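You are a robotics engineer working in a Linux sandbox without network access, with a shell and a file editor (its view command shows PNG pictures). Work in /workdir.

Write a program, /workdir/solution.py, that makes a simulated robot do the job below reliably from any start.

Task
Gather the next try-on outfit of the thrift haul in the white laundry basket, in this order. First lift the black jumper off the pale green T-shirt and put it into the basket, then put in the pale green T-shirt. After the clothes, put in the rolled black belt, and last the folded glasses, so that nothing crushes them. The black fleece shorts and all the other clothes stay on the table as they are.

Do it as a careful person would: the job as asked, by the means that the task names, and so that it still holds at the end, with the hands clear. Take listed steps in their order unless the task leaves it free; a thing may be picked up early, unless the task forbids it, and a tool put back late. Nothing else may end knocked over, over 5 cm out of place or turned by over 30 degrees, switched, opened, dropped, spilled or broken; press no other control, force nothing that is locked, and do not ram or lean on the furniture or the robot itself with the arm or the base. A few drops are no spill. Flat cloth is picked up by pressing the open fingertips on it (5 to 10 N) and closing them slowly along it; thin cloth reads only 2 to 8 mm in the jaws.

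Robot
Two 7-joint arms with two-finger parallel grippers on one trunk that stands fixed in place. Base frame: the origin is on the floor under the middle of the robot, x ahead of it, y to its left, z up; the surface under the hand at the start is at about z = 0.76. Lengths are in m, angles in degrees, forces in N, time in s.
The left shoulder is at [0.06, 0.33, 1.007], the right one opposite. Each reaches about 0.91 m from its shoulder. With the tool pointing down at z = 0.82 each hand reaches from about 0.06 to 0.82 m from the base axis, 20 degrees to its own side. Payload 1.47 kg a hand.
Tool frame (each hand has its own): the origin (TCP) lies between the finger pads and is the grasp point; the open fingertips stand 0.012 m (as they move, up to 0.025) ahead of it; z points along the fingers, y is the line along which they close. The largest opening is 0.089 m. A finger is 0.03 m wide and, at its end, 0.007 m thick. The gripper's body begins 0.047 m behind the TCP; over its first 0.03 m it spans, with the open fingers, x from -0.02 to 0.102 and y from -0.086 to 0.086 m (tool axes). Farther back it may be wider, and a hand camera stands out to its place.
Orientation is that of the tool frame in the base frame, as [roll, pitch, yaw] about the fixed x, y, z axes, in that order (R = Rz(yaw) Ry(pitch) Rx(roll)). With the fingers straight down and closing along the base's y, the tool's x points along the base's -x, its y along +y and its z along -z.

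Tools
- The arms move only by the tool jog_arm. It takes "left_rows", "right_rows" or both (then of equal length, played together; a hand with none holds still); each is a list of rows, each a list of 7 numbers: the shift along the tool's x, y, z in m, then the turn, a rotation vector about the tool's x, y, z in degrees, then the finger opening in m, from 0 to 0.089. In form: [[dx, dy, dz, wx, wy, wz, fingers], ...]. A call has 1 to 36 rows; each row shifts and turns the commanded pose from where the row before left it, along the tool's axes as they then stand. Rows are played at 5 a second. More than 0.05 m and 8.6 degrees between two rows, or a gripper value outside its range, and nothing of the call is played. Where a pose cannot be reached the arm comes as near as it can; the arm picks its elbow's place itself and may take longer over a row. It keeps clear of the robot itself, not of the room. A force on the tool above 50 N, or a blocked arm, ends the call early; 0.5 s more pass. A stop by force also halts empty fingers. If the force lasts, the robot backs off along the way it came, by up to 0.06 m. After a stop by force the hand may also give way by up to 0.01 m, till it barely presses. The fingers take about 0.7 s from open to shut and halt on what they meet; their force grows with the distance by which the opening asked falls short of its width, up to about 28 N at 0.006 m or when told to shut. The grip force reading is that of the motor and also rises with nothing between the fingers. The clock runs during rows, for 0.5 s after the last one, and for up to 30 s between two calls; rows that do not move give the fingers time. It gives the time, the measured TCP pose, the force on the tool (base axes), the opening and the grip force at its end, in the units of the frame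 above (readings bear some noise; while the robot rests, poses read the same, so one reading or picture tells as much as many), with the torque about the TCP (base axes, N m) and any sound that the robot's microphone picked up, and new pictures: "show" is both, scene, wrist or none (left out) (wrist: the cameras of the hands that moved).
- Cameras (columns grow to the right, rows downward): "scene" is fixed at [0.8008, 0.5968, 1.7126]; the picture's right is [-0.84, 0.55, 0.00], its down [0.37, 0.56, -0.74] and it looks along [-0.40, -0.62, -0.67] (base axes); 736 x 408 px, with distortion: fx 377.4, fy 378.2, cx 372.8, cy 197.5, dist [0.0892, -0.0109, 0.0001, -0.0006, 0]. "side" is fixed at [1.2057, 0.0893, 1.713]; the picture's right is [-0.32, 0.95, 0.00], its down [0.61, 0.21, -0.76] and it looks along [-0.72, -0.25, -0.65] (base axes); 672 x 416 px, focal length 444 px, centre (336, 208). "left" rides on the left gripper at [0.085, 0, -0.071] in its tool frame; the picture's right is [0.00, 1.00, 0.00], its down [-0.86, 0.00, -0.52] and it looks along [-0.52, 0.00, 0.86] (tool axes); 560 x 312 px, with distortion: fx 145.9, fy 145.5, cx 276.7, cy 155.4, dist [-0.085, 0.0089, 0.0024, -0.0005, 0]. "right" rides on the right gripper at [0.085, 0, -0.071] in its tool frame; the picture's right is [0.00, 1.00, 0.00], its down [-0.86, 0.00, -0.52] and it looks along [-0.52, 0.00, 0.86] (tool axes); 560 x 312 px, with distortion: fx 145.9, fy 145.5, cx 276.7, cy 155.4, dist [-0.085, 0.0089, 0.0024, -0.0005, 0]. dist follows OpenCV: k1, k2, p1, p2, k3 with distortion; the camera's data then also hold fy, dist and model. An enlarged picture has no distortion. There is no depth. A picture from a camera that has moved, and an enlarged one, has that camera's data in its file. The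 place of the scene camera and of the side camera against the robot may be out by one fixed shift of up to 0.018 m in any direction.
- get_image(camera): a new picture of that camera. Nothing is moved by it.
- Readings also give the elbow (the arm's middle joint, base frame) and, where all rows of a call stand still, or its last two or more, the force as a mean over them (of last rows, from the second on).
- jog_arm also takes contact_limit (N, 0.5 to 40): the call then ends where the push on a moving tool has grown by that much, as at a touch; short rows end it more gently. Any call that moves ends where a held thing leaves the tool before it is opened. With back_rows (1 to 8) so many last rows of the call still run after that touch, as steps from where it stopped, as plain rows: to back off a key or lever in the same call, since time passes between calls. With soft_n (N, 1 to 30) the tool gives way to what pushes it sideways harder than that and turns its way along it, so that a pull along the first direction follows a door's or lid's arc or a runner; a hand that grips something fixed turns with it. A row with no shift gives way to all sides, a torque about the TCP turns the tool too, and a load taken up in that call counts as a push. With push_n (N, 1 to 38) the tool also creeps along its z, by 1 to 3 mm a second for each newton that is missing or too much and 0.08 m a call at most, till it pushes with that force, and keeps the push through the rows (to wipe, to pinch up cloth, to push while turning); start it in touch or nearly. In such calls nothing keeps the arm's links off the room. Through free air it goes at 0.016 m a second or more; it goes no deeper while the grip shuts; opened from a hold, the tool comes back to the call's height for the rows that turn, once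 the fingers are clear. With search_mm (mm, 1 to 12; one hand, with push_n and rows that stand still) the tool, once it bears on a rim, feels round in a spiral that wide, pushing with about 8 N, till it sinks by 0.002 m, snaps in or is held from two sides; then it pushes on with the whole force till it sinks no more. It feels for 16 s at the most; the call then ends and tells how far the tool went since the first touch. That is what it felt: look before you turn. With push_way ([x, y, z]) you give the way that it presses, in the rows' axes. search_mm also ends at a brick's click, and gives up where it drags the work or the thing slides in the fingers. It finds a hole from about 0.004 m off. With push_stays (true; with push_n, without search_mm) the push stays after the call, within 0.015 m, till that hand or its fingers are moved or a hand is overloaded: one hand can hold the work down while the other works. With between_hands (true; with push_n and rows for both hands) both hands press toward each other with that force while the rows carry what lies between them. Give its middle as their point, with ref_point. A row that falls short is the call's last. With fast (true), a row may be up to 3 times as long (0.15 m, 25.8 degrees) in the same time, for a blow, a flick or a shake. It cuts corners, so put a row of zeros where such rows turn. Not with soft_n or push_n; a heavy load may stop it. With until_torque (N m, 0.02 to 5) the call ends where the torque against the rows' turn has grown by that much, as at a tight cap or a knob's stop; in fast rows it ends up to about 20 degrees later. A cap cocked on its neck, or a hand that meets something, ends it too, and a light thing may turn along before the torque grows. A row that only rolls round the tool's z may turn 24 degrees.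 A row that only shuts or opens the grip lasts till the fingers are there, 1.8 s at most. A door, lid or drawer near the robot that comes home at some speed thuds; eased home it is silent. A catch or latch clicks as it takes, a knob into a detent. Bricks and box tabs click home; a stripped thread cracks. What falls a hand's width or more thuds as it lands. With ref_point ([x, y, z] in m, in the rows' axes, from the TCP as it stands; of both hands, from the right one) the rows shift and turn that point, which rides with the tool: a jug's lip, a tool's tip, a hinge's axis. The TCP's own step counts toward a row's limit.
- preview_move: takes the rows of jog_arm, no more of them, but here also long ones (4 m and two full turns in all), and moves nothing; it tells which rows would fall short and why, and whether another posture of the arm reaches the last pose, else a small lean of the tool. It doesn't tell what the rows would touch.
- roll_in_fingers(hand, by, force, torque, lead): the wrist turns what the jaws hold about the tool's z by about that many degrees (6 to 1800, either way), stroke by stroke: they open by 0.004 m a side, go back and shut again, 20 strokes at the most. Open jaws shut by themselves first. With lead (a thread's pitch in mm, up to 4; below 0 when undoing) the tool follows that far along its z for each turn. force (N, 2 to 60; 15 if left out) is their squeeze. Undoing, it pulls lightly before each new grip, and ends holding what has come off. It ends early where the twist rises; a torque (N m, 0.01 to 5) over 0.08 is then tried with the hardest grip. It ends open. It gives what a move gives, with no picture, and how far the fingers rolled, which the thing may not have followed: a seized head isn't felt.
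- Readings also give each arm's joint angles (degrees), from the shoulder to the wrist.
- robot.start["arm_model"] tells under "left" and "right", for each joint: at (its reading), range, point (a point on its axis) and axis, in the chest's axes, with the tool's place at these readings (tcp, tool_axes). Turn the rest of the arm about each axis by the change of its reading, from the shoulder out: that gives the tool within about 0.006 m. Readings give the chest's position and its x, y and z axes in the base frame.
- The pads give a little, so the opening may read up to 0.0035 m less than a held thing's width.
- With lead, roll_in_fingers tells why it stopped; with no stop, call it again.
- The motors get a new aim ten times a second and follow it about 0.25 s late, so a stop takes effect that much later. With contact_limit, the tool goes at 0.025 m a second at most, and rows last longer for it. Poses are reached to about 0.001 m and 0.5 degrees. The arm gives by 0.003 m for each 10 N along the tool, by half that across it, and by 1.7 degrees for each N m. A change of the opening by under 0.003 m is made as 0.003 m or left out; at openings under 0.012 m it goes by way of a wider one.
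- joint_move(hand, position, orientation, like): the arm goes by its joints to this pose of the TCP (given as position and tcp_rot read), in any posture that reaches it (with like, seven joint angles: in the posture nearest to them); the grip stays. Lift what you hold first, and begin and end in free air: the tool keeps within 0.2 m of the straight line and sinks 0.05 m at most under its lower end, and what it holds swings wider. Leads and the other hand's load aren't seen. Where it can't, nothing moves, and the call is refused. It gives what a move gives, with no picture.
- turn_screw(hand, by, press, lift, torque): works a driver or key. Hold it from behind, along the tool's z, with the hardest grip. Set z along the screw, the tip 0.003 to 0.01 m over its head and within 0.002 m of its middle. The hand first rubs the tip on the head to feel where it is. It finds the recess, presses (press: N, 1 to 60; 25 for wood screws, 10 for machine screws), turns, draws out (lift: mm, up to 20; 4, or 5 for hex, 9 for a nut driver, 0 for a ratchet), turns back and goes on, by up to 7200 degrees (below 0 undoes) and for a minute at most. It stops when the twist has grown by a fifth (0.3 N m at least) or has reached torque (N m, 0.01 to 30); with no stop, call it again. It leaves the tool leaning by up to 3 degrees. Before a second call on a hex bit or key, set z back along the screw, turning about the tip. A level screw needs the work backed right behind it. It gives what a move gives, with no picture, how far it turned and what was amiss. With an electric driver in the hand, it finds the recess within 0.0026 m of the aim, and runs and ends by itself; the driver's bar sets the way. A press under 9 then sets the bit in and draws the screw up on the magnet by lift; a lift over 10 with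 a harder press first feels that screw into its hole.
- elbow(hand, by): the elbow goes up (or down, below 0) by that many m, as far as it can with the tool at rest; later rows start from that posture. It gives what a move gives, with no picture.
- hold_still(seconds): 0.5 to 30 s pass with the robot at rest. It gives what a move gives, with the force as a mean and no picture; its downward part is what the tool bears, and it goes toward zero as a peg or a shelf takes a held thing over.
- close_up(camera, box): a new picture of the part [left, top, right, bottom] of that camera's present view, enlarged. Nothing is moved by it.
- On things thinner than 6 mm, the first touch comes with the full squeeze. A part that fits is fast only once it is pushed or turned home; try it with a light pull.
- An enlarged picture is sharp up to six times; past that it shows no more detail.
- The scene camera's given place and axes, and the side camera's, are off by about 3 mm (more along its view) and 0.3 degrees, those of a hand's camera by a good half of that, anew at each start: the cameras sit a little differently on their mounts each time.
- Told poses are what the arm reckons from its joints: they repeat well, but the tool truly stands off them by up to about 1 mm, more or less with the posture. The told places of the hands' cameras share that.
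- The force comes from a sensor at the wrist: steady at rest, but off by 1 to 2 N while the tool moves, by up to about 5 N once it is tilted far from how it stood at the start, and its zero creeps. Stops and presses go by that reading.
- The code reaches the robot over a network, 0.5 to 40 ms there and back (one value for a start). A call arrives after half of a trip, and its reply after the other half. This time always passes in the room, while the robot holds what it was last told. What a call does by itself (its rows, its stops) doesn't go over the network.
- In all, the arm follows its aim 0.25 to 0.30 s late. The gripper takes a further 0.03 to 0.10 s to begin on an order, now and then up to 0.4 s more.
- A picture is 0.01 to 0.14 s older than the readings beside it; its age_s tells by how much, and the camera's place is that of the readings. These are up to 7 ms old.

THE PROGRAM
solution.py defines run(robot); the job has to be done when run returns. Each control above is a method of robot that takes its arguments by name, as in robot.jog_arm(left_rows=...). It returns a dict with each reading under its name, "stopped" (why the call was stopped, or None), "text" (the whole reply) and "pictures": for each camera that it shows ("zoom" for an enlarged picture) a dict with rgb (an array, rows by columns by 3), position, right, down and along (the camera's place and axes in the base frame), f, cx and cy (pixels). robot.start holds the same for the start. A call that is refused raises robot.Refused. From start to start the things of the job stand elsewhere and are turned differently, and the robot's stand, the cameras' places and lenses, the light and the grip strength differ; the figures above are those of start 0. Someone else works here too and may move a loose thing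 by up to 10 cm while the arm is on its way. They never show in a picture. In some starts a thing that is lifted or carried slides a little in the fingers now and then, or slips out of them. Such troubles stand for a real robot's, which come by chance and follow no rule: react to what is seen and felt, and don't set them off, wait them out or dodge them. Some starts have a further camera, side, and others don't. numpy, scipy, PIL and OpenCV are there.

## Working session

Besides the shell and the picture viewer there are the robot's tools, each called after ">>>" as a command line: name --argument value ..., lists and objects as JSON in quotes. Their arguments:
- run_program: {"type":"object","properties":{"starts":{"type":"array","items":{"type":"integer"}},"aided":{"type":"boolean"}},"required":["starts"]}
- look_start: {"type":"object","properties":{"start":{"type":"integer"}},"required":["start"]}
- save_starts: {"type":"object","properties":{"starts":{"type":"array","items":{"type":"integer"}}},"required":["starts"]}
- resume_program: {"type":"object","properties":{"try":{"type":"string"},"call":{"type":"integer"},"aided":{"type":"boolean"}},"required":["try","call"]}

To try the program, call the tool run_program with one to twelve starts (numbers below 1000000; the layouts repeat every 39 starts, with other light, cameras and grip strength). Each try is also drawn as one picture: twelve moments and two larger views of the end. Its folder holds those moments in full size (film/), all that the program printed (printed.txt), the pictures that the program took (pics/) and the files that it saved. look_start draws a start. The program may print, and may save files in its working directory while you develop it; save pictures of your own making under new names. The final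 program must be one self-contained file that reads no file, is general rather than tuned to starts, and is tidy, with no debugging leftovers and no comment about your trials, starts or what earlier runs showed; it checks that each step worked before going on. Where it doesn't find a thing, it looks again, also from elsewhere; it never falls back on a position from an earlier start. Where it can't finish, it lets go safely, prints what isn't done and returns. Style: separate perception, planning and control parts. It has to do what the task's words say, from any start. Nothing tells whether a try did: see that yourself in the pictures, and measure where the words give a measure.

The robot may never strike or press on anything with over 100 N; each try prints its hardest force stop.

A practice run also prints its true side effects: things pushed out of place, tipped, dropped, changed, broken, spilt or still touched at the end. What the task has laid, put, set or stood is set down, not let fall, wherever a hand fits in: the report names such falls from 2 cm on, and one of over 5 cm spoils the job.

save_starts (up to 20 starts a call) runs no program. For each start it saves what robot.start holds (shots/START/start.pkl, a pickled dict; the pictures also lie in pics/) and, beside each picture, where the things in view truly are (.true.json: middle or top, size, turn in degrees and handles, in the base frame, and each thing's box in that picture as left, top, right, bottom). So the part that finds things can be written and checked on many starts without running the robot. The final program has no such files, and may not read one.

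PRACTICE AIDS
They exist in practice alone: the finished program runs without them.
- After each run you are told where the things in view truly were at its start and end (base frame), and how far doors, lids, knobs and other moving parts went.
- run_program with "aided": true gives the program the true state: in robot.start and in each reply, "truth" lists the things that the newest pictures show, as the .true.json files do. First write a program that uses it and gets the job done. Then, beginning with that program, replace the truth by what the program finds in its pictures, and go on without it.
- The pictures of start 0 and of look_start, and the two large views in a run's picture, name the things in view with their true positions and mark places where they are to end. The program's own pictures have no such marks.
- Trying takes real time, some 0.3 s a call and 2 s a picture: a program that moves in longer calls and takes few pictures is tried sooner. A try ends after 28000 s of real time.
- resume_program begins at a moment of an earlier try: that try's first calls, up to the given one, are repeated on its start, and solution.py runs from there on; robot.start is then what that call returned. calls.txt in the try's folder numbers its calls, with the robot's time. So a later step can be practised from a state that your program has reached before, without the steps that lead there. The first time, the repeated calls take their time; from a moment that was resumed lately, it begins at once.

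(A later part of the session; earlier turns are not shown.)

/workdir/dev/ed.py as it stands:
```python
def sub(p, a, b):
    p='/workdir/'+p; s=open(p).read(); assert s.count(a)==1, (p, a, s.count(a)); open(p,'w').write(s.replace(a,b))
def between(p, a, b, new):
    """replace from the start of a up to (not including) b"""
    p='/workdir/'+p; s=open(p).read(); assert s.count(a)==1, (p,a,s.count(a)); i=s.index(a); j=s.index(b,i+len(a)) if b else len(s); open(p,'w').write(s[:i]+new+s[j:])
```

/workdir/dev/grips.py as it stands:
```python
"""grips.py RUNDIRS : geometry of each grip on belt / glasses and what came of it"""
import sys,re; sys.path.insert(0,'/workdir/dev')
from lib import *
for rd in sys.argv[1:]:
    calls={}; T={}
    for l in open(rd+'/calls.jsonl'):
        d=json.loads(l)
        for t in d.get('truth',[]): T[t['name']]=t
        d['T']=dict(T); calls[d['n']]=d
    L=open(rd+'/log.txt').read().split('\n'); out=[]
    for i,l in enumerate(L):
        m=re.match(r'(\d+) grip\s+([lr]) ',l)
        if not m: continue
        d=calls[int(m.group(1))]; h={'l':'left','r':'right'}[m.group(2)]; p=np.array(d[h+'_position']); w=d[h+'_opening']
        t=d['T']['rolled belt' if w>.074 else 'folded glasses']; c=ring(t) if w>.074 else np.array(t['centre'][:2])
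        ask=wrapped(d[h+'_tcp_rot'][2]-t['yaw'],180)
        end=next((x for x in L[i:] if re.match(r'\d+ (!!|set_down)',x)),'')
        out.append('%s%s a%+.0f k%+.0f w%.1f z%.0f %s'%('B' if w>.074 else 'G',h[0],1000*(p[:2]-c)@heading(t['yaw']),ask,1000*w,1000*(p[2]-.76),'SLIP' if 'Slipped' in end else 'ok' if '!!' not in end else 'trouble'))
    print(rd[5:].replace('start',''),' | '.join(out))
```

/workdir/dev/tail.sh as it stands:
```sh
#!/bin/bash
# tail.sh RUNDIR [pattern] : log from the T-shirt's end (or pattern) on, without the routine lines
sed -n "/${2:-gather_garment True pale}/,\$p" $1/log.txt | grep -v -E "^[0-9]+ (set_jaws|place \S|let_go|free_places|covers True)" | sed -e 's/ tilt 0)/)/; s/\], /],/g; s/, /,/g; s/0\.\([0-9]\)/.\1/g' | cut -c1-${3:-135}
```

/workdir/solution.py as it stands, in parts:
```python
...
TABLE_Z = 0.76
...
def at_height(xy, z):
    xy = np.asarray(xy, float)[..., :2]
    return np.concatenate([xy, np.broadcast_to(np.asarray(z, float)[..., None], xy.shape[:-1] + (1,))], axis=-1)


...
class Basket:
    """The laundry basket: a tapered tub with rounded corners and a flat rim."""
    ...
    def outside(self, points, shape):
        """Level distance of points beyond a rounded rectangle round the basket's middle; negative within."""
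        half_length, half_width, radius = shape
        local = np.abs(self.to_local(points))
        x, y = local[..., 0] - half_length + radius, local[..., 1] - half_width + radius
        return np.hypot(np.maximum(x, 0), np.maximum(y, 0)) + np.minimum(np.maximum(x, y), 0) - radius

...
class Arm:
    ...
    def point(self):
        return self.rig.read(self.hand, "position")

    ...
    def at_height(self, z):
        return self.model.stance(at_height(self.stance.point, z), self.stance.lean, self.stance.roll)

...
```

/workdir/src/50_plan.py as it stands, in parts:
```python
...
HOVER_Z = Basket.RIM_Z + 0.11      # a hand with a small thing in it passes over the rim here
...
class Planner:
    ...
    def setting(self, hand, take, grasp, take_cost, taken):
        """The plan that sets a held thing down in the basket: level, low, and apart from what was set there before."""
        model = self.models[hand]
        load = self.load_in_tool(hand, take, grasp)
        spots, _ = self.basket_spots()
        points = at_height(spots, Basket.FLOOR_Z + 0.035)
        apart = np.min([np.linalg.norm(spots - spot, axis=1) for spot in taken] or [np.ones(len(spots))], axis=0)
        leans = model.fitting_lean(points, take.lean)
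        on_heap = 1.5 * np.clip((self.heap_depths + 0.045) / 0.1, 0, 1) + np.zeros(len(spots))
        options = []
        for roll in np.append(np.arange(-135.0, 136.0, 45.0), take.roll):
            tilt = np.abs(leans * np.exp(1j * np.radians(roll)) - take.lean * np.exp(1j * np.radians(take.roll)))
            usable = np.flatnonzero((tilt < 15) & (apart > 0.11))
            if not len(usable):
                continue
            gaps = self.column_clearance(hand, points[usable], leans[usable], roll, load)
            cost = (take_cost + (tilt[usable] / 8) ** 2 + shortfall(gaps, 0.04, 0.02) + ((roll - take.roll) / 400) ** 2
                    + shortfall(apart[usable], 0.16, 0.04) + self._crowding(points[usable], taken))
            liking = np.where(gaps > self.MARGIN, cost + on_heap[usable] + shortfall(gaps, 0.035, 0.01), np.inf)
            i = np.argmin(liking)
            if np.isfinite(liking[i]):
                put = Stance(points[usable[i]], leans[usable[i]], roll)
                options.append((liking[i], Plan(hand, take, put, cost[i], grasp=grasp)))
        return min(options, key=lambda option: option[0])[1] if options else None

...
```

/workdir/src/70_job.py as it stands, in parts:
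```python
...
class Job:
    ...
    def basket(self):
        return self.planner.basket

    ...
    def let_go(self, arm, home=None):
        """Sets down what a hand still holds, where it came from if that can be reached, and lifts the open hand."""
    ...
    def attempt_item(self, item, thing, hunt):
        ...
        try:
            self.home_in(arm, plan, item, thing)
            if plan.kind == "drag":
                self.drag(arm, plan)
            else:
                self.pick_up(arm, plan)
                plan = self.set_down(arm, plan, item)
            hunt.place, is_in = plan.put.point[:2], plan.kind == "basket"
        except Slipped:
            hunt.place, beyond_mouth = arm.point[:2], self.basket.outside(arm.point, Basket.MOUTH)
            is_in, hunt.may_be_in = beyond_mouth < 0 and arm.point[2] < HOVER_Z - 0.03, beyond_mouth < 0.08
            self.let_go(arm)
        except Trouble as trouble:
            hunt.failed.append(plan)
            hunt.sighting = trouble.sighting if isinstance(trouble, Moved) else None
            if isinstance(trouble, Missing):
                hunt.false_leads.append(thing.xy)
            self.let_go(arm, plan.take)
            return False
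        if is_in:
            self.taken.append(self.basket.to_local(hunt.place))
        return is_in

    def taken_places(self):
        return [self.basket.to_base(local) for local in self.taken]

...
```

>>> run_program --starts '[24,10,63,49]' --aided true

```text
start 24: the program ran to its end; ended at 204 s after 309 calls; force stops 0; side effects: none; picture: runs/015_start24/film.png
truly, at the start (base frame, m): black jumper middle [0.607, 0.222, 0.787], its own corners (two of the hem, then the upper outer ends) [[0.62, 0.283, 0.787], [0.601, 0.298, 0.788], [0.425, 0.315, 0.775], [0.817, 0.295, 0.767]], the middle of its top edge [0.626, 0.329, 0.789], 37% lying open; laundry basket middle [0.395, -0.414, 0.895], turned 84.0 degrees; pale green T-shirt middle [0.559, 0.28, 0.769], its own corners (two of the hem, then the upper outer ends) [[0.712, 0.218, 0.762], [0.716, 0.222, 0.763], [0.658, 0.213, 0.764], [0.655, 0.21, 0.766]], the middle of its top edge [0.675, 0.422, 0.781], 33% lying open; rolled belt middle [0.371, 0.01, 0.779], turned -76.0 degrees; folded glasses middle [0.325, 0.366, 0.781], turned -104.0 degrees
truly, at the end (base frame, m): black jumper middle [0.607, 0.222, 0.787], its own corners (two of the hem, then the upper outer ends) [[0.62, 0.283, 0.787], [0.601, 0.298, 0.788], [0.425, 0.315, 0.775], [0.817, 0.295, 0.767]], the middle of its top edge [0.626, 0.329, 0.789], 37% lying open; laundry basket middle [0.395, -0.414, 0.895], turned 84.0 degrees; pale green T-shirt middle [0.559, 0.28, 0.769], its own corners (two of the hem, then the upper outer ends) [[0.712, 0.218, 0.762], [0.716, 0.222, 0.763], [0.658, 0.213, 0.764], [0.655, 0.21, 0.766]], the middle of its top edge [0.675, 0.422, 0.781], 33% lying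 open; rolled belt middle [0.371, 0.01, 0.779], turned -76.0 degrees; folded glasses middle [0.325, 0.366, 0.781], turned -104.0 degrees
Not in the basket: rolled belt, folded glasses.

start 10: the program ran to its end; ended at 203 s after 138 calls; force stops 0; side effects: none; picture: runs/015_start10/film.png
truly, at the start (base frame, m): black jumper middle [0.657, 0.222, 0.787], its own corners (two of the hem, then the upper outer ends) [[0.67, 0.283, 0.787], [0.651, 0.298, 0.788], [0.475, 0.315, 0.775], [0.867, 0.296, 0.767]], the middle of its top edge [0.676, 0.329, 0.789], 37% lying open; laundry basket middle [0.507, -0.215, 0.895], turned 7.0 degrees; pale green T-shirt middle [0.609, 0.28, 0.769], its own corners (two of the hem, then the upper outer ends) [[0.762, 0.218, 0.762], [0.766, 0.223, 0.763], [0.708, 0.213, 0.764], [0.705, 0.211, 0.766]], the middle of its top edge [0.725, 0.422, 0.781], 33% lying open; rolled belt middle [0.305, 0.182, 0.779], turned -74.0 degrees; folded glasses middle [0.393, 0.42, 0.781], turned 14.0 degrees
truly, at the end (base frame, m): black jumper middle [0.657, 0.222, 0.787], its own corners (two of the hem, then the upper outer ends) [[0.67, 0.283, 0.787], [0.651, 0.298, 0.788], [0.475, 0.315, 0.775], [0.867, 0.296, 0.767]], the middle of its top edge [0.676, 0.329, 0.789], 37% lying open; laundry basket middle [0.507, -0.215, 0.895], turned 7.0 degrees; pale green T-shirt middle [0.609, 0.28, 0.769], its own corners (two of the hem, then the upper outer ends) [[0.762, 0.218, 0.762], [0.766, 0.223, 0.763], [0.708, 0.213, 0.764], [0.705, 0.211, 0.766]], the middle of its top edge [0.725, 0.422, 0.781], 33% lying open; rolled belt middle [0.568, -0.234, 0.783], turned -120.0 degrees; folded glasses middle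 [0.399, -0.265, 0.785], turned -21.0 degrees
slip in the basket at [ 0.5833 -0.2213  0.9484] cycle 4
slip in the basket at [ 0.3916 -0.2625  0.9448] cycle 0
All four things are in the basket.

start 63: the program ran to its end; ended at 106 s after 93 calls; force stops 0; side effects: none; picture: runs/015_start63/film.png
truly, at the start (base frame, m): black jumper middle [0.607, 0.222, 0.787], its own corners (two of the hem, then the upper outer ends) [[0.62, 0.283, 0.787], [0.601, 0.298, 0.788], [0.425, 0.315, 0.775], [0.817, 0.295, 0.767]], the middle of its top edge [0.626, 0.329, 0.789], 37% lying open; laundry basket middle [0.395, -0.414, 0.895], turned 84.0 degrees; pale green T-shirt middle [0.559, 0.28, 0.769], its own corners (two of the hem, then the upper outer ends) [[0.712, 0.218, 0.762], [0.716, 0.222, 0.763], [0.658, 0.213, 0.764], [0.655, 0.21, 0.766]], the middle of its top edge [0.675, 0.422, 0.781], 33% lying open; rolled belt middle [0.371, 0.01, 0.779], turned -76.0 degrees; folded glasses middle [0.325, 0.366, 0.781], turned -104.0 degrees
truly, at the end (base frame, m): black jumper middle [0.607, 0.222, 0.787], its own corners (two of the hem, then the upper outer ends) [[0.62, 0.283, 0.787], [0.601, 0.298, 0.788], [0.425, 0.315, 0.775], [0.817, 0.295, 0.767]], the middle of its top edge [0.626, 0.329, 0.789], 37% lying open; laundry basket middle [0.388, -0.406, 0.895], turned 85.0 degrees; pale green T-shirt middle [0.559, 0.28, 0.769], its own corners (two of the hem, then the upper outer ends) [[0.712, 0.218, 0.762], [0.716, 0.222, 0.763], [0.658, 0.213, 0.764], [0.655, 0.21, 0.766]], the middle of its top edge [0.675, 0.422, 0.781], 33% lying open; rolled belt middle [0.347, -0.355, 0.783], turned -20.0 degrees; folded glasses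 middle [0.325, 0.366, 0.781], turned -104.0 degrees
Not in the basket: rolled belt, folded glasses.

start 49: the program ran to its end; ended at 316 s after 190 calls; force stops 0; side effects: none; picture: runs/015_start49/film.png
truly, at the start (base frame, m): black jumper middle [0.657, 0.222, 0.787], its own corners (two of the hem, then the upper outer ends) [[0.67, 0.283, 0.787], [0.651, 0.298, 0.788], [0.475, 0.315, 0.775], [0.867, 0.296, 0.767]], the middle of its top edge [0.676, 0.329, 0.789], 37% lying open; laundry basket middle [0.507, -0.215, 0.895], turned 7.0 degrees; pale green T-shirt middle [0.609, 0.28, 0.769], its own corners (two of the hem, then the upper outer ends) [[0.762, 0.218, 0.762], [0.766, 0.223, 0.763], [0.708, 0.213, 0.764], [0.705, 0.211, 0.766]], the middle of its top edge [0.725, 0.422, 0.781], 33% lying open; rolled belt middle [0.305, 0.182, 0.779], turned -74.0 degrees; folded glasses middle [0.393, 0.42, 0.781], turned 14.0 degrees
truly, at the end (base frame, m): black jumper middle [0.657, 0.222, 0.787], its own corners (two of the hem, then the upper outer ends) [[0.67, 0.283, 0.787], [0.651, 0.298, 0.788], [0.475, 0.315, 0.775], [0.867, 0.296, 0.767]], the middle of its top edge [0.676, 0.329, 0.789], 37% lying open; laundry basket middle [0.507, -0.215, 0.895], turned 7.0 degrees; pale green T-shirt middle [0.609, 0.28, 0.769], its own corners (two of the hem, then the upper outer ends) [[0.762, 0.218, 0.762], [0.766, 0.223, 0.763], [0.708, 0.213, 0.764], [0.705, 0.211, 0.766]], the middle of its top edge [0.725, 0.422, 0.781], 33% lying open; rolled belt middle [0.557, -0.25, 0.783], turned -129.0 degrees; folded glasses middle [0.394, -0.265, 0.785], turned -17.0 degrees
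All four things are in the basket.
```

```bash
cd /workdir; dev/tail.sh runs/015_start24 locate | head -20; echo; dev/tail.sh runs/015_start63 locate | head -60; python3 dev/gaps.py runs/015_*
```

```text
7 locate_basket True B([.397,-.414] 84.2)T([.395,-.414,.895] 84.0)
7 jumper [P([.592,.26,.8] -93) P([.592,.276,.8] -93) P([.608,.26,.8] -93) ..44] 
13 find_belts [S([.369,.026] 282 s.70)] T([.371,.01,.779] -76.0 tilt 1)
13 small_thing  
19 find_belts [S([.367,.025] 284 s.71)] T([.371,.01,.779] -76.0 tilt 1)
19 small_thing  
25 find_belts [S([.367,.024] 282 s.67)] T([.371,.01,.779] -76.0 tilt 1)
30 find_belts [S([.369,.026] 282 s.73)] T([.371,.01,.779] -76.0 tilt 1)
37 find_belts [S([.367,.026] 282 s.65)] T([.371,.01,.779] -76.0 tilt 1)
42 find_belts [S([.367,.025] 282 s.67)] T([.371,.01,.779] -76.0 tilt 1)
48 find_belts [S([.369,.028] 286 s.72)] T([.371,.01,.779] -76.0 tilt 1)
54 find_belts [S([.37,.026] 288 s.70)] T([.371,.01,.779] -76.0 tilt 1)
61 find_belts [S([.369,.023] 208 s.63)] T([.371,.01,.779] -76.0 tilt 1)
66 find_belts [] T([.371,.01,.779] -76.0 tilt 1)
73 find_belts [S([.368,.025] 284 s.68)] T([.371,.01,.779] -76.0 tilt 1)
73 small_thing  
79 find_belts [S([.367,.025] 282 s.69)] T([.371,.01,.779] -76.0 tilt 1)
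79 small_thing  
85 find_belts [S([.368,.024] 282 s.70)] T([.371,.01,.779] -76.0 tilt 1)
90 find_belts [S([.369,.025] 282 s.69)] T([.371,.01,.779] -76.0 tilt 1)

7 locate_basket True B([.395,-.413] 84.1)T([.395,-.414,.895] 84.0)
7 jumper [P([.592,.26,.8] -103) P([.592,.244,.8] -103) P([.576,.26,.8] -103) ..45] 
13 find_belts [S([.366,.031] 282 s.68)] T([.371,.01,.779] -76.0 tilt 1)
13 small_thing Plan(left basket ([.366,.034,.781] l0 r-34)->([.33,-.316,.802] l0 r45) c2.8) 
17 find_belts [S([.368,.026] 282 s.74)] T([.371,.01,.779] -76.0 tilt 1)
19 find_belts [S([.369,.025] 282 s.72)] T([.371,.01,.779] -76.0 tilt 1)
19 home_in  l [.36,.067,.835] w.0888 F.2 t21
21 feel False l [.36,.066,.781] w.0888 F.4 t24
25 grip  l [.369,.023,.781] w.0857 F.4 t31
26 pick_up  l [.369,.024,.851] w.0857 F-1.9 t32
35 feel True l [.331,-.315,.786] w.0857 F-1.3 t55
38 grip  l [.331,-.315,.786] w.0857 F.2 t58
42 STOPPED stopped in row 9 (left hand): the arm was blocked; the commanded pose is now the measured one
45 STOPPED stopped in row 2 (left hand): the held thing left the tool; the commanded pose is now the measured one
45 !! grip Trouble the left jaws shut to .047 m
45 !! set_down Trouble the left jaws shut to .047 m
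52 find_belts [] T([.347,-.355,.783] -2.0 tilt 1)
57 find_belts [] T([.347,-.355,.783] -2.0 tilt 1)
64 find_belts [] T([.347,-.355,.783] -2.0 tilt 1)
69 find_belts [] T([.347,-.355,.783] -2.0 tilt 1)
75 find_belts [] T([.347,-.355,.783] -2.0 tilt 1)
81 find_belts [] T([.347,-.355,.783] -2.0 tilt 1)
88 find_belts [] T([.347,-.355,.783] -2.0 tilt 1)
93 find_belts [] T([.347,-.355,.783] -2.0 tilt 1)
93 gather_item False rolled belt
runs/015_start10
runs/015_start24
runs/015_start49
runs/015_start63
  n34 jog_arm left gap 0.002 end 0.002 [0.3309, -0.3148, 0.7856] [66.0, 60.0, 3.0, 56.0, -3.0, 64.0, 46.0]
  n42 BASKET->[0.388, -0.406] 85.0
  n42 jog_arm left gap 0.000 end 0.000 [0.3325, -0.3174, 0.8085] [64.0, 49.0, 4.0, 74.0, -4.0, 47.0, 47.0]
```

```bash
cd /workdir; python3 - <<'EOF'
import sys; sys.path.insert(0,'dev')
from ed import *
sub('src/50_plan.py','points = at_height(spots, Basket.FLOOR_Z + 0.035)','points = at_height(spots, Basket.FLOOR_Z + take.point[2] - TABLE_Z)')
between('src/70_job.py','        except Slipped:\n            hunt.place, beyond','        if is_in:','''        except Trouble as trouble:
            is_in = self.note_trouble(trouble, arm, plan, hunt)
            self.let_go(arm, plan.take)
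''')
sub('src/70_job.py','''    def taken_places(self):''','''    def note_trouble(self, trouble, arm, plan, hunt):
        """Notes what a failed attempt means for the next; tells whether the thing was left within the basket."""
        beyond_mouth = np.inf if arm.holding else self.basket.outside(arm.point, Basket.MOUTH)
        hunt.may_be_in = beyond_mouth < 0.08
        if isinstance(trouble, Slipped) or hunt.may_be_in:
            hunt.place = arm.point[:2]
        if isinstance(trouble, Missing):
            hunt.false_leads.append(hunt.place)
        if isinstance(trouble, Moved):
            hunt.sighting = trouble.sighting
        if not isinstance(trouble, Slipped):
            hunt.failed.append(plan)
        return beyond_mouth < 0 and arm.point[2] < HOVER_Z - 0.03

    def taken_places(self):''')
EOF
cat dev/plan_test.py; cat src/*.py dev/spy.py dev/trace.py > solution.py; python3 -c "import solution"
```

```text
import sys,time; sys.path.insert(0,'/workdir/dev')
from lib import *
rng=np.random.default_rng(0); bad=0; tot=0
for i in STARTS:
    s=shot(i); T=truth(i); models={h:ArmModel(h,s) for h in HANDS}; P=Planner(models,tb(T))
    c0=np.array(T['black jumper']['centre'][:2]); free=np.mgrid[-.25:.02:.02, -.12:.15:.02].reshape(2, -1).T + c0
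    taken=[]; o=[]
    for name in ('rolled belt','folded glasses'):
        t=T[name]; xy=ring(t) if 'belt' in name else np.array(t['centre'][:2]); G=grasps_of_belt if 'belt' in name else grasps_of_glasses
        t0=time.time(); p=P.small_thing(Sighting(xy),G(Sighting(xy,t['yaw'])),taken,free); dt=time.time()-t0
        o.append('%s%s %.1f l%.0f'%(p.hand[0],{'basket':'','relay':'>','drag':'D'}[p.kind],p.cost,p.take.lean) if p else 'NONE')
        if 'belt' in name:
            o.append('rim %.2f'%P.basket.outside(xy,Basket.RIM))
            if len(sys.argv)>1:
                f=0
                for a in range(0,360,60):
                    q=xy+.09*heading(a)
                    if q[0]<c0[0]-.39 or P.basket.outside(q,Basket.FLOOR)<.07: continue
                    tot+=1; f+=P.small_thing(Sighting(q),G(Sighting(q,t['yaw'])),taken,free) is None
                o.append('f%d'%f); bad+=f
        if p and p.kind=='basket': taken.append(p.put.point[:2])
    print(i,' '.join(o),end=' | ')
print(dt,bad,tot)
```

>>> run_program --starts '[32,21,4,6,11,12,14,15,18,19,20,23]' --aided true

```text
start 32: the program ran to its end; ended at 405 s after 266 calls; force stops 0; side effects: none; picture: runs/016_start32/film.png
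truly, at the start (base frame, m): black jumper middle [0.607, 0.072, 0.787], its own corners (two of the hem, then the upper outer ends) [[0.62, 0.133, 0.787], [0.601, 0.148, 0.788], [0.425, 0.165, 0.775], [0.817, 0.145, 0.767]], the middle of its top edge [0.626, 0.179, 0.789], 37% lying open; laundry basket middle [0.376, -0.4, 0.895], turned 85.0 degrees; pale green T-shirt middle [0.559, 0.13, 0.769], its own corners (two of the hem, then the upper outer ends) [[0.712, 0.068, 0.762], [0.716, 0.072, 0.763], [0.658, 0.063, 0.764], [0.655, 0.06, 0.766]], the middle of its top edge [0.675, 0.272, 0.781], 33% lying open; rolled belt middle [0.239, 0.007, 0.779], turned -93.0 degrees; folded glasses middle [0.385, 0.307, 0.781], turned -177.0 degrees
truly, at the end (base frame, m): black jumper middle [0.389, -0.418, 0.802], its own corners (two of the hem, then the upper outer ends) [[0.47, -0.413, 0.771], [0.387, -0.358, 0.808], [0.257, -0.351, 0.767], [0.471, -0.375, 0.808]], the middle of its top edge [0.394, -0.329, 0.795], 20% lying open; laundry basket middle [0.376, -0.4, 0.895], turned 85.0 degrees; pale green T-shirt middle [0.394, -0.306, 0.828], its own corners (two of the hem, then the upper outer ends) [[0.344, -0.346, 0.819], [0.393, -0.322, 0.765], [0.346, -0.437, 0.87], [0.317, -0.37, 0.836]], the middle of its top edge [0.399, -0.397, 0.905], 22% lying open; rolled belt middle [0.298, -0.316, 0.819], turned -42.0 degrees; folded glasses middle [0.392, -0.544, 0.795], turned 40.0 degrees
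All four things are in the basket.

start 21: the program ran to its end; ended at 215 s after 125 calls; force stops 0; side effects: none; picture: runs/016_start21/film.png
truly, at the start (base frame, m): black jumper middle [0.607, 0.222, 0.787], its own corners (two of the hem, then the upper outer ends) [[0.62, 0.283, 0.787], [0.601, 0.298, 0.788], [0.425, 0.315, 0.775], [0.817, 0.295, 0.767]], the middle of its top edge [0.626, 0.329, 0.789], 37% lying open; laundry basket middle [0.388, -0.265, 0.895], turned 92.0 degrees; pale green T-shirt middle [0.559, 0.28, 0.769], its own corners (two of the hem, then the upper outer ends) [[0.712, 0.218, 0.762], [0.716, 0.222, 0.763], [0.658, 0.213, 0.764], [0.655, 0.21, 0.766]], the middle of its top edge [0.675, 0.422, 0.781], 33% lying open; rolled belt middle [0.247, 0.323, 0.779], turned 177.0 degrees; folded glasses middle [0.312, 0.456, 0.781], turned 119.0 degrees
truly, at the end (base frame, m): black jumper middle [0.376, -0.285, 0.8], its own corners (two of the hem, then the upper outer ends) [[0.388, -0.39, 0.767], [0.407, -0.272, 0.814], [0.356, -0.1, 0.787], [0.522, -0.345, 0.781]], the middle of its top edge [0.444, -0.241, 0.797], 22% lying open; laundry basket middle [0.388, -0.265, 0.895], turned 92.0 degrees; pale green T-shirt middle [0.43, -0.191, 0.827], its own corners (two of the hem, then the upper outer ends) [[0.37, -0.223, 0.844], [0.439, -0.236, 0.82], [0.375, -0.266, 0.842], [0.36, -0.298, 0.874]], the middle of its top edge [0.461, -0.357, 0.837], 23% lying open; rolled belt middle [0.374, -0.445, 0.823], turned 8.0 degrees; folded glasses middle [0.392, -0.219, 0.879], turned 25.0 degrees
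All four things are in the basket.

start 4: the program ran to its end; ended at 243 s after 145 calls; force stops 0; side effects: none; picture: runs/016_start4/film.png
truly, at the start (base frame, m): black jumper middle [0.607, 0.222, 0.787], its own corners (two of the hem, then the upper outer ends) [[0.62, 0.283, 0.787], [0.601, 0.298, 0.788], [0.425, 0.315, 0.775], [0.817, 0.295, 0.767]], the middle of its top edge [0.626, 0.329, 0.789], 37% lying open; laundry basket middle [0.391, -0.423, 0.895], turned -86.0 degrees; pale green T-shirt middle [0.559, 0.28, 0.769], its own corners (two of the hem, then the upper outer ends) [[0.712, 0.218, 0.762], [0.716, 0.222, 0.763], [0.658, 0.213, 0.764], [0.655, 0.21, 0.766]], the middle of its top edge [0.675, 0.422, 0.781], 33% lying open; rolled belt middle [0.253, 0.048, 0.779], turned -81.0 degrees; folded glasses middle [0.363, 0.508, 0.781], turned 135.0 degrees
truly, at the end (base frame, m): black jumper middle [0.388, -0.37, 0.799], its own corners (two of the hem, then the upper outer ends) [[0.512, -0.364, 0.776], [0.4, -0.328, 0.802], [0.384, -0.213, 0.783], [0.486, -0.428, 0.818]], the middle of its top edge [0.431, -0.342, 0.804], 21% lying open; laundry basket middle [0.391, -0.423, 0.895], turned -86.0 degrees; pale green T-shirt middle [0.418, -0.299, 0.843], its own corners (two of the hem, then the upper outer ends) [[0.478, -0.345, 0.799], [0.409, -0.372, 0.838], [0.356, -0.384, 0.865], [0.333, -0.378, 0.867]], the middle of its top edge [0.498, -0.419, 0.828], 22% lying open; rolled belt middle [0.385, -0.548, 0.783], turned 149.0 degrees; folded glasses middle [0.39, -0.409, 0.886], turned -12.0 degrees
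All four things are in the basket.

start 6: the program ran to its end; ended at 250 s after 153 calls; force stops 0; side effects: none; picture: runs/016_start6/film.png
truly, at the start (base frame, m): black jumper middle [0.607, 0.072, 0.787], its own corners (two of the hem, then the upper outer ends) [[0.62, 0.133, 0.787], [0.601, 0.148, 0.788], [0.425, 0.165, 0.775], [0.817, 0.145, 0.767]], the middle of its top edge [0.626, 0.179, 0.789], 37% lying open; laundry basket middle [0.394, -0.392, 0.895], turned -99.0 degrees; pale green T-shirt middle [0.559, 0.13, 0.769], its own corners (two of the hem, then the upper outer ends) [[0.712, 0.068, 0.762], [0.716, 0.072, 0.763], [0.658, 0.063, 0.764], [0.655, 0.06, 0.766]], the middle of its top edge [0.675, 0.272, 0.781], 33% lying open; rolled belt middle [0.283, 0.036, 0.779], turned 142.0 degrees; folded glasses middle [0.396, 0.345, 0.781], turned 96.0 degrees
truly, at the end (base frame, m): black jumper middle [0.382, -0.417, 0.807], its own corners (two of the hem, then the upper outer ends) [[0.41, -0.369, 0.803], [0.399, -0.368, 0.815], [0.336, -0.362, 0.766], [0.5, -0.327, 0.766]], the middle of its top edge [0.422, -0.35, 0.792], 20% lying open; laundry basket middle [0.394, -0.392, 0.895], turned -99.0 degrees; pale green T-shirt middle [0.378, -0.335, 0.84], its own corners (two of the hem, then the upper outer ends) [[0.27, -0.358, 0.776], [0.306, -0.28, 0.765], [0.422, -0.399, 0.875], [0.412, -0.435, 0.889]], the middle of its top edge [0.542, -0.323, 0.835], 24% lying open; rolled belt middle [0.365, -0.559, 0.817], turned 169.0 degrees; folded glasses middle [0.378, -0.222, 0.814], turned 89.0 degrees
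All four things are in the basket.

start 11: the program ran to its end; ended at 215 s after 127 calls; force stops 0; side effects: none; picture: runs/016_start11/film.png
truly, at the start (base frame, m): black jumper middle [0.657, 0.222, 0.787], its own corners (two of the hem, then the upper outer ends) [[0.67, 0.283, 0.787], [0.651, 0.298, 0.788], [0.475, 0.315, 0.775], [0.867, 0.296, 0.767]], the middle of its top edge [0.676, 0.329, 0.789], 37% lying open; laundry basket middle [0.471, -0.316, 0.895], turned -6.0 degrees; pale green T-shirt middle [0.609, 0.28, 0.769], its own corners (two of the hem, then the upper outer ends) [[0.762, 0.218, 0.762], [0.766, 0.223, 0.763], [0.708, 0.213, 0.764], [0.705, 0.211, 0.766]], the middle of its top edge [0.725, 0.422, 0.781], 33% lying open; rolled belt middle [0.306, 0.207, 0.779], turned -33.0 degrees; folded glasses middle [0.324, 0.429, 0.781], turned -87.0 degrees
truly, at the end (base frame, m): black jumper middle [0.44, -0.325, 0.802], its own corners (two of the hem, then the upper outer ends) [[0.484, -0.281, 0.812], [0.483, -0.312, 0.824], [0.446, -0.196, 0.766], [0.568, -0.366, 0.766]], the middle of its top edge [0.494, -0.312, 0.823], 21% lying open; laundry basket middle [0.471, -0.316, 0.895], turned -6.0 degrees; pale green T-shirt middle [0.503, -0.274, 0.842], its own corners (two of the hem, then the upper outer ends) [[0.454, -0.319, 0.86], [0.59, -0.356, 0.766], [0.495, -0.359, 0.876], [0.427, -0.332, 0.86]], the middle of its top edge [0.56, -0.331, 0.84], 23% lying open; rolled belt middle [0.597, -0.372, 0.791], turned -139.0 degrees; folded glasses middle [0.301, -0.343, 0.82], turned -168.0 degrees
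All four things are in the basket.

start 12: the program ran to its end; ended at 219 s after 128 calls; force stops 0; side effects: none; picture: runs/016_start12/film.png
truly, at the start (base frame, m): black jumper middle [0.607, 0.172, 0.787], its own corners (two of the hem, then the upper outer ends) [[0.62, 0.233, 0.787], [0.601, 0.248, 0.788], [0.425, 0.265, 0.775], [0.817, 0.245, 0.767]], the middle of its top edge [0.626, 0.279, 0.789], 37% lying open; laundry basket middle [0.404, -0.321, 0.895], turned -71.0 degrees; pale green T-shirt middle [0.559, 0.23, 0.769], its own corners (two of the hem, then the upper outer ends) [[0.712, 0.168, 0.762], [0.716, 0.172, 0.763], [0.658, 0.163, 0.764], [0.655, 0.16, 0.766]], the middle of its top edge [0.675, 0.372, 0.781], 33% lying open; rolled belt middle [0.267, 0.187, 0.779], turned 172.0 degrees; folded glasses middle [0.268, 0.431, 0.781], turned -43.0 degrees
truly, at the end (base frame, m): black jumper middle [0.391, -0.322, 0.799], its own corners (two of the hem, then the upper outer ends) [[0.447, -0.286, 0.81], [0.423, -0.279, 0.809], [0.31, -0.151, 0.766], [0.539, -0.374, 0.766]], the middle of its top edge [0.458, -0.288, 0.803], 25% lying open; laundry basket middle [0.404, -0.321, 0.895], turned -71.0 degrees; pale green T-shirt middle [0.432, -0.266, 0.838], its own corners (two of the hem, then the upper outer ends) [[0.367, -0.291, 0.85], [0.454, -0.233, 0.765], [0.352, -0.365, 0.89], [0.372, -0.302, 0.871]], the middle of its top edge [0.511, -0.364, 0.85], 22% lying open; rolled belt middle [0.482, -0.462, 0.802], turned 164.0 degrees; folded glasses middle [0.276, -0.194, 0.8], turned -108.0 degrees
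All four things are in the basket.

start 14: the program ran to its end; ended at 243 s after 147 calls; force stops 0; side effects: none; picture: runs/016_start14/film.png
truly, at the start (base frame, m): black jumper middle [0.607, 0.172, 0.787], its own corners (two of the hem, then the upper outer ends) [[0.62, 0.233, 0.787], [0.601, 0.248, 0.788], [0.425, 0.265, 0.775], [0.817, 0.246, 0.767]], the middle of its top edge [0.626, 0.279, 0.789], 37% lying open; laundry basket middle [0.516, -0.313, 0.895], turned -170.0 degrees; pale green T-shirt middle [0.559, 0.23, 0.769], its own corners (two of the hem, then the upper outer ends) [[0.712, 0.168, 0.762], [0.716, 0.173, 0.763], [0.658, 0.163, 0.764], [0.655, 0.161, 0.766]], the middle of its top edge [0.675, 0.372, 0.781], 33% lying open; rolled belt middle [0.259, 0.106, 0.779], turned 113.0 degrees; folded glasses middle [0.308, 0.444, 0.781], turned 91.0 degrees
truly, at the end (base frame, m): black jumper middle [0.497, -0.333, 0.795], its own corners (two of the hem, then the upper outer ends) [[0.6, -0.418, 0.772], [0.476, -0.286, 0.78], [0.334, -0.271, 0.766], [0.575, -0.28, 0.788]], the middle of its top edge [0.487, -0.248, 0.77], 23% lying open; laundry basket middle [0.516, -0.313, 0.895], turned -170.0 degrees; pale green T-shirt middle [0.397, -0.28, 0.84], its own corners (two of the hem, then the upper outer ends) [[0.42, -0.238, 0.8], [0.405, -0.274, 0.801], [0.488, -0.267, 0.849], [0.327, -0.35, 0.855]], the middle of its top edge [0.497, -0.349, 0.862], 19% lying open; rolled belt middle [0.627, -0.246, 0.783], turned 143.0 degrees; folded glasses middle [0.498, -0.311, 0.876], turned 177.0 degrees
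All four things are in the basket.

start 15: the program ran to its end; ended at 380 s after 256 calls; force stops 0; side effects: none; picture: runs/016_start15/film.png
truly, at the start (base frame, m): black jumper middle [0.607, 0.172, 0.787], its own corners (two of the hem, then the upper outer ends) [[0.62, 0.233, 0.787], [0.601, 0.248, 0.788], [0.425, 0.265, 0.775], [0.817, 0.245, 0.767]], the middle of its top edge [0.626, 0.279, 0.789], 37% lying open; laundry basket middle [0.472, -0.304, 0.895], turned -7.0 degrees; pale green T-shirt middle [0.559, 0.23, 0.769], its own corners (two of the hem, then the upper outer ends) [[0.712, 0.168, 0.762], [0.716, 0.172, 0.763], [0.658, 0.163, 0.764], [0.655, 0.16, 0.766]], the middle of its top edge [0.675, 0.372, 0.781], 33% lying open; rolled belt middle [0.247, 0.11, 0.779], turned 87.0 degrees; folded glasses middle [0.514, 0.422, 0.781], turned 164.0 degrees
truly, at the end (base frame, m): black jumper middle [0.438, -0.3, 0.794], its own corners (two of the hem, then the upper outer ends) [[0.498, -0.252, 0.78], [0.475, -0.245, 0.773], [0.402, -0.175, 0.766], [0.596, -0.342, 0.766]], the middle of its top edge [0.503, -0.244, 0.767], 25% lying open; laundry basket middle [0.472, -0.304, 0.895], turned -7.0 degrees; pale green T-shirt middle [0.468, -0.278, 0.849], its own corners (two of the hem, then the upper outer ends) [[0.416, -0.312, 0.843], [0.547, -0.218, 0.785], [0.549, -0.44, 0.855], [0.406, -0.335, 0.837]], the middle of its top edge [0.492, -0.34, 0.891], 24% lying open; rolled belt middle [0.277, -0.333, 0.795], turned 112.0 degrees; folded glasses middle [0.629, -0.341, 0.785], turned -120.0 degrees
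All four things are in the basket.

start 18: the program ran to its end; ended at 467 s after 434 calls; force stops 0; side effects: belt on the floor; picture: runs/016_start18/film.png
truly, at the start (base frame, m): black jumper middle [0.657, 0.172, 0.787], its own corners (two of the hem, then the upper outer ends) [[0.67, 0.233, 0.787], [0.651, 0.248, 0.788], [0.475, 0.265, 0.775], [0.867, 0.246, 0.767]], the middle of its top edge [0.676, 0.279, 0.789], 37% lying open; laundry basket middle [0.47, -0.373, 0.895], turned 104.0 degrees; pale green T-shirt middle [0.609, 0.23, 0.769], its own corners (two of the hem, then the upper outer ends) [[0.762, 0.168, 0.762], [0.766, 0.173, 0.763], [0.708, 0.163, 0.764], [0.705, 0.161, 0.766]], the middle of its top edge [0.725, 0.372, 0.781], 33% lying open; rolled belt middle [0.298, 0.105, 0.779], turned 95.0 degrees; folded glasses middle [0.328, 0.307, 0.781], turned 161.0 degrees
truly, at the end (base frame, m): black jumper middle [0.451, -0.329, 0.806], its own corners (two of the hem, then the upper outer ends) [[0.481, -0.306, 0.805], [0.481, -0.295, 0.803], [0.404, -0.147, 0.806], [0.545, -0.321, 0.769]], the middle of its top edge [0.495, -0.297, 0.8], 21% lying open; laundry basket middle [0.47, -0.373, 0.895], turned 104.0 degrees; pale green T-shirt middle [0.512, -0.259, 0.844], its own corners (two of the hem, then the upper outer ends) [[0.472, -0.262, 0.83], [0.475, -0.313, 0.848], [0.591, -0.309, 0.772], [0.451, -0.315, 0.855]], the middle of its top edge [0.56, -0.362, 0.871], 22% lying open; rolled belt middle [0.101, 0.432, 0.019], turned 126.0 degrees; folded glasses middle [0.328, 0.307, 0.781], turned 161.0 degrees
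Not in the basket: rolled belt, folded glasses.

start 19: the program ran to its end; ended at 261 s after 190 calls; force stops 0; side effects: none; picture: runs/016_start19/film.png
truly, at the start (base frame, m): black jumper middle [0.607, 0.172, 0.787], its own corners (two of the hem, then the upper outer ends) [[0.62, 0.233, 0.787], [0.601, 0.248, 0.788], [0.425, 0.265, 0.775], [0.817, 0.246, 0.767]], the middle of its top edge [0.626, 0.279, 0.789], 37% lying open; laundry basket middle [0.452, -0.394, 0.895], turned -78.0 degrees; pale green T-shirt middle [0.559, 0.23, 0.769], its own corners (two of the hem, then the upper outer ends) [[0.712, 0.168, 0.762], [0.716, 0.173, 0.763], [0.658, 0.163, 0.764], [0.655, 0.161, 0.766]], the middle of its top edge [0.675, 0.372, 0.781], 33% lying open; rolled belt middle [0.288, 0.017, 0.779], turned -28.0 degrees; folded glasses middle [0.25, 0.389, 0.781], turned 44.0 degrees
truly, at the end (base frame, m): black jumper middle [0.425, -0.315, 0.801], its own corners (two of the hem, then the upper outer ends) [[0.508, -0.291, 0.795], [0.478, -0.263, 0.767], [0.405, -0.202, 0.767], [0.524, -0.295, 0.766]], the middle of its top edge [0.507, -0.238, 0.767], 23% lying open; laundry basket middle [0.452, -0.394, 0.895], turned -78.0 degrees; pale green T-shirt middle [0.475, -0.295, 0.855], its own corners (two of the hem, then the upper outer ends) [[0.411, -0.329, 0.853], [0.479, -0.244, 0.814], [0.408, -0.393, 0.891], [0.398, -0.316, 0.882]], the middle of its top edge [0.505, -0.376, 0.856], 24% lying open; rolled belt middle [0.479, -0.526, 0.783], turned -115.0 degrees; folded glasses middle [0.579, -0.39, 0.826], turned -85.0 degrees
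All four things are in the basket.

start 20: the program ran to its end; ended at 277 s after 183 calls; force stops 0; side effects: none; picture: runs/016_start20/film.png
truly, at the start (base frame, m): black jumper middle [0.607, 0.172, 0.787], its own corners (two of the hem, then the upper outer ends) [[0.62, 0.233, 0.787], [0.601, 0.248, 0.788], [0.425, 0.265, 0.775], [0.817, 0.245, 0.767]], the middle of its top edge [0.626, 0.279, 0.789], 37% lying open; laundry basket middle [0.45, -0.281, 0.895], turned -7.0 degrees; pale green T-shirt middle [0.559, 0.23, 0.769], its own corners (two of the hem, then the upper outer ends) [[0.712, 0.168, 0.762], [0.716, 0.172, 0.763], [0.658, 0.163, 0.764], [0.655, 0.16, 0.766]], the middle of its top edge [0.675, 0.372, 0.781], 33% lying open; rolled belt middle [0.258, 0.123, 0.779], turned 33.0 degrees; folded glasses middle [0.309, 0.281, 0.781], turned 67.0 degrees
truly, at the end (base frame, m): black jumper middle [0.439, -0.313, 0.799], its own corners (two of the hem, then the upper outer ends) [[0.495, -0.391, 0.767], [0.348, -0.34, 0.771], [0.364, -0.161, 0.775], [0.531, -0.32, 0.776]], the middle of its top edge [0.441, -0.26, 0.819], 20% lying open; laundry basket middle [0.45, -0.281, 0.895], turned -7.0 degrees; pale green T-shirt middle [0.485, -0.249, 0.843], its own corners (two of the hem, then the upper outer ends) [[0.43, -0.242, 0.832], [0.466, -0.241, 0.766], [0.483, -0.431, 0.873], [0.424, -0.278, 0.864]], the middle of its top edge [0.515, -0.34, 0.906], 22% lying open; rolled belt middle [0.301, -0.294, 0.791], turned 15.0 degrees; folded glasses middle [0.621, -0.261, 0.82], turned -3.0 degrees
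All four things are in the basket.

start 23: the program ran to its end; ended at 296 s after 171 calls; force stops 0; side effects: none; picture: runs/016_start23/film.png
truly, at the start (base frame, m): black jumper middle [0.607, 0.122, 0.787], its own corners (two of the hem, then the upper outer ends) [[0.62, 0.183, 0.787], [0.601, 0.198, 0.788], [0.425, 0.215, 0.775], [0.817, 0.195, 0.767]], the middle of its top edge [0.626, 0.229, 0.789], 37% lying open; laundry basket middle [0.39, -0.412, 0.895], turned -97.0 degrees; pale green T-shirt middle [0.559, 0.18, 0.769], its own corners (two of the hem, then the upper outer ends) [[0.712, 0.118, 0.762], [0.716, 0.122, 0.763], [0.658, 0.113, 0.764], [0.655, 0.11, 0.766]], the middle of its top edge [0.675, 0.322, 0.781], 33% lying open; rolled belt middle [0.298, 0.06, 0.779], turned 13.0 degrees; folded glasses middle [0.285, 0.223, 0.781], turned 84.0 degrees
truly, at the end (base frame, m): black jumper middle [0.381, -0.438, 0.801], its own corners (two of the hem, then the upper outer ends) [[0.386, -0.394, 0.788], [0.405, -0.384, 0.773], [0.337, -0.354, 0.766], [0.513, -0.378, 0.781]], the middle of its top edge [0.42, -0.358, 0.768], 21% lying open; laundry basket middle [0.39, -0.412, 0.895], turned -97.0 degrees; pale green T-shirt middle [0.401, -0.349, 0.831], its own corners (two of the hem, then the upper outer ends) [[0.287, -0.364, 0.82], [0.391, -0.331, 0.765], [0.463, -0.416, 0.85], [0.375, -0.438, 0.873]], the middle of its top edge [0.524, -0.383, 0.896], 23% lying open; rolled belt middle [0.381, -0.561, 0.806], turned 49.0 degrees; folded glasses middle [0.449, -0.248, 0.791], turned 1.0 degrees
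All four things are in the basket.
```

```bash
cd /workdir; python3 dev/grips.py runs/016_*; python3 dev/gaps.py runs/016_* | grep -B1 "^  "; dev/tail.sh runs/016_start18 | head -70
```

```text
016_11 Br a-2 k-0 w85.6 z21 ok | Gl a+5 k+0 w46.0 z31 ok
016_12 Br a-2 k-3 w86.7 z21 ok | Gl a-0 k+0 w45.6 z30 ok
016_14 Br a-6 k-1 w85.7 z21 ok | Gl a-5 k+0 w45.6 z30 ok | Gr a+5 k+0 w45.9 z30 ok
016_15 Bl a-4 k-2 w86.4 z21 SLIP | Bl a-4 k-2 w86.4 z21 SLIP | Bl a-3 k+0 w85.5 z21 SLIP | Bl a-4 k-3 w86.7 z21 SLIP | Bl a-3 k-3 w86.7 z21 SLIP | Bl a-3 k-1 w86.1 z21 ok | Gl a+4 k-0 w45.3 z30 ok | Gr a+5 k-0 w45.9 z30 ok
016_18 Br a-0 k+0 w85.7 z22 SLIP
016_19 Br a-5 k+0 w85.7 z21 SLIP | Br a-7 k+1 w85.7 z21 ok | Gr a-1 k+0 w45.5 z33 SLIP
016_20 Bl a-10 k-0 w85.7 z21 ok | Gr a-5 k+0 w45.1 z31 SLIP | Gr a-4 k-0 w45.1 z31 SLIP | Gr a-5 k+0 w39.9 z30 ok
016_21 Br a-4 k-3 w86.4 z21 ok | Gl a+4 k+0 w45.4 z30 ok
016_23 Bl a-6 k-1 w86.0 z21 ok | Br a-2 k+0 w85.6 z21 ok | Gr a-1 k+0 w46.5 z30 ok
016_32 Bl a-8 k-0 w85.6 z21 SLIP | Bl a-0 k-0 w85.6 z21 ok | Gl a+0 k+0 w46.0 z30 ok | Gr a+3 k-0 w45.2 z30 SLIP | Gr a-0 k+0 w24.8 z31 ok
016_4 Br a-6 k-3 w86.8 z21 ok | Gl a+4 k+0 w44.5 z28 ok | Gr a+3 k-0 w40.0 z29 ok
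016_6 Bl a-4 k-1 w85.8 z21 ok | Br a-3 k-2 w86.6 z21 ok | Gl a-1 k-0 w46.2 z29 ok
62 gather_garment True pale green T-shirt
67 find_belts [S([.302,.089] 96 s.59)] T([.298,.105,.779] 95.0 tilt 1)
67 small_thing Plan(right basket ([.302,.086,.781] l0 r-36)->([.534,-.497,.788] l0 r-90) c.7) 
72 find_belts [S([.301,.09] 94 s.74)] T([.298,.105,.779] 95.0 tilt 1)
74 find_belts [S([.302,.092] 96 s.68)] T([.298,.105,.779] 95.0 tilt 1)
74 home_in  r [.304,.049,.835] w.0888 F-.1 t124
76 feel False r [.305,.05,.781] w.0888 F.1 t128
80 grip  r [.302,.095,.782] w.0857 F-.1 t134
81 pick_up  r [.302,.094,.851] w.0857 F-2.1 t136
84 STOPPED stopped (right hand): the held thing left the tool; the commanded pose is now the measured one
85 !! set_down Slipped the right hand is empty
93 find_belts [] T([.101,.432,.019] 126.0 tilt 1)
98 find_belts [S([.742,.539] 90 s.10 EDGE)] T([.101,.432,.019] 126.0 tilt 1)
98 small_thing Plan(left basket ([.742,.539,.805] l0 r73)->([.393,-.3,.812] l0 r45) c2.6) 
103 find_belts [] T([.101,.432,.019] 126.0 tilt 1)
103 !! home_in Missing the rolled belt is not under the hand
111 find_belts [] T([.101,.432,.019] 126.0 tilt 1)
116 find_belts [S([.743,.539] 93 s.10 EDGE)] T([.101,.432,.019] 126.0 tilt 1)
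116 small_thing Plan(left basket ([.743,.539,.805] l0 r-104)->([.393,-.3,.812] l0 r45) c2.9) 
121 find_belts [] T([.101,.432,.019] 126.0 tilt 1)
121 !! home_in Missing the rolled belt is not under the hand
129 find_belts [] T([.101,.432,.019] 126.0 tilt 1)
134 find_belts [S([.741,.539] 90 s.10 EDGE)] T([.101,.432,.019] 126.0 tilt 1)
136 REFUSED joint_move it found no way there; nothing moved
143 find_belts [] T([.101,.432,.019] 126.0 tilt 1)
148 find_belts [] T([.101,.432,.019] 126.0 tilt 1)
154 find_belts [] T([.101,.432,.019] 126.0 tilt 1)
160 find_belts [] T([.101,.432,.019] 126.0 tilt 1)
167 find_belts [] T([.101,.432,.019] 126.0 tilt 1)
172 find_belts [] T([.101,.432,.019] 126.0 tilt 1)
179 find_belts [S([.329,.33] 153 s.10 EDGE)] T([.101,.432,.019] 126.0 tilt 1)
179 small_thing Plan(right basket ([.329,.33,.805] l0 r-86)->([.534,-.497,.812] l0 r-86) c.4) 
185 find_belts [] T([.101,.432,.019] 126.0 tilt 1)
185 !! home_in Missing the rolled belt is not under the hand
193 find_belts [] T([.101,.432,.019] 126.0 tilt 1)
198 find_belts [S([.741,.54] 90 s.10 EDGE)] T([.101,.432,.019] 126.0 tilt 1)
198 small_thing Plan(left basket ([.741,.54,.805] l0 r73)->([.393,-.3,.812] l0 r45) c4.6) 
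203 find_belts [] T([.101,.432,.019] 126.0 tilt 1)
203 !! home_in Missing the rolled belt is not under the hand
211 find_belts [] T([.101,.432,.019] 126.0 tilt 1)
216 find_belts [S([.742,.54] 90 s.10 EDGE)] T([.101,.432,.019] 126.0 tilt 1)
216 small_thing Plan(left basket ([.742,.54,.805] l0 r-107)->([.393,-.3,.812] l0 r45) c5.0) 
221 find_belts [] T([.101,.432,.019] 126.0 tilt 1)
221 !! home_in Missing the rolled belt is not under the hand
229 find_belts [S([.329,.329] 153 s.10 EDGE)] T([.101,.432,.019] 126.0 tilt 1)
229 small_thing Plan(right basket ([.329,.329,.805] l0 r94)->([.505,-.504,.812] l0 r0) c.5) 
235 find_belts [] T([.101,.432,.019] 126.0 tilt 1)
235 !! home_in Missing the rolled belt is not under the hand
243 find_belts [] T([.101,.432,.019] 126.0 tilt 1)
248 find_belts [S([.742,.54] 90 s.10 EDGE)] T([.101,.432,.019] 126.0 tilt 1)
255 find_belts [] T([.101,.432,.019] 126.0 tilt 1)
260 find_belts [] T([.101,.432,.019] 126.0 tilt 1)
266 find_belts [] T([.101,.432,.019] 126.0 tilt 1)
272 find_belts [] T([.101,.432,.019] 126.0 tilt 1)
279 find_belts [] T([.101,.432,.019] 126.0 tilt 1)
284 find_belts [] T([.101,.432,.019] 126.0 tilt 1)
290 find_belts [] T([.101,.432,.019] 126.0 tilt 1)
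295 find_belts [S([.741,.539] 90 s.10 EDGE)] T([.101,.432,.019] 126.0 tilt 1)
295 small_thing Plan(left basket ([.741,.539,.805] l0 r61)->([.404,-.282,.812] l0 r61) c5.0) 
300 find_belts [] T([.101,.432,.019] 126.0 tilt 1)
300 !! home_in Missing the rolled belt is not under the hand
308 find_belts [S([.326,.33] 156 s.10 EDGE)] T([.101,.432,.019] 126.0 tilt 1)
308 small_thing Plan(right basket ([.326,.33,.805] l0 r-88)->([.534,-.497,.812] l0 r-88) c2.3) 
314 find_belts [] T([.101,.432,.019] 126.0 tilt 1)
314 !! home_in Missing the rolled belt is not under the hand
322 find_belts [] T([.101,.432,.019] 126.0 tilt 1)
327 find_belts [S([.741,.54] 90 s.10 EDGE)] T([.101,.432,.019] 126.0 tilt 1)
327 small_thing Plan(left basket ([.741,.54,.805] l0 r85)->([.39,-.285,.812] l0 r45) c5.0) 
332 find_belts [] T([.101,.432,.019] 126.0 tilt 1)
332 !! home_in Missing the rolled belt is not under the hand
```

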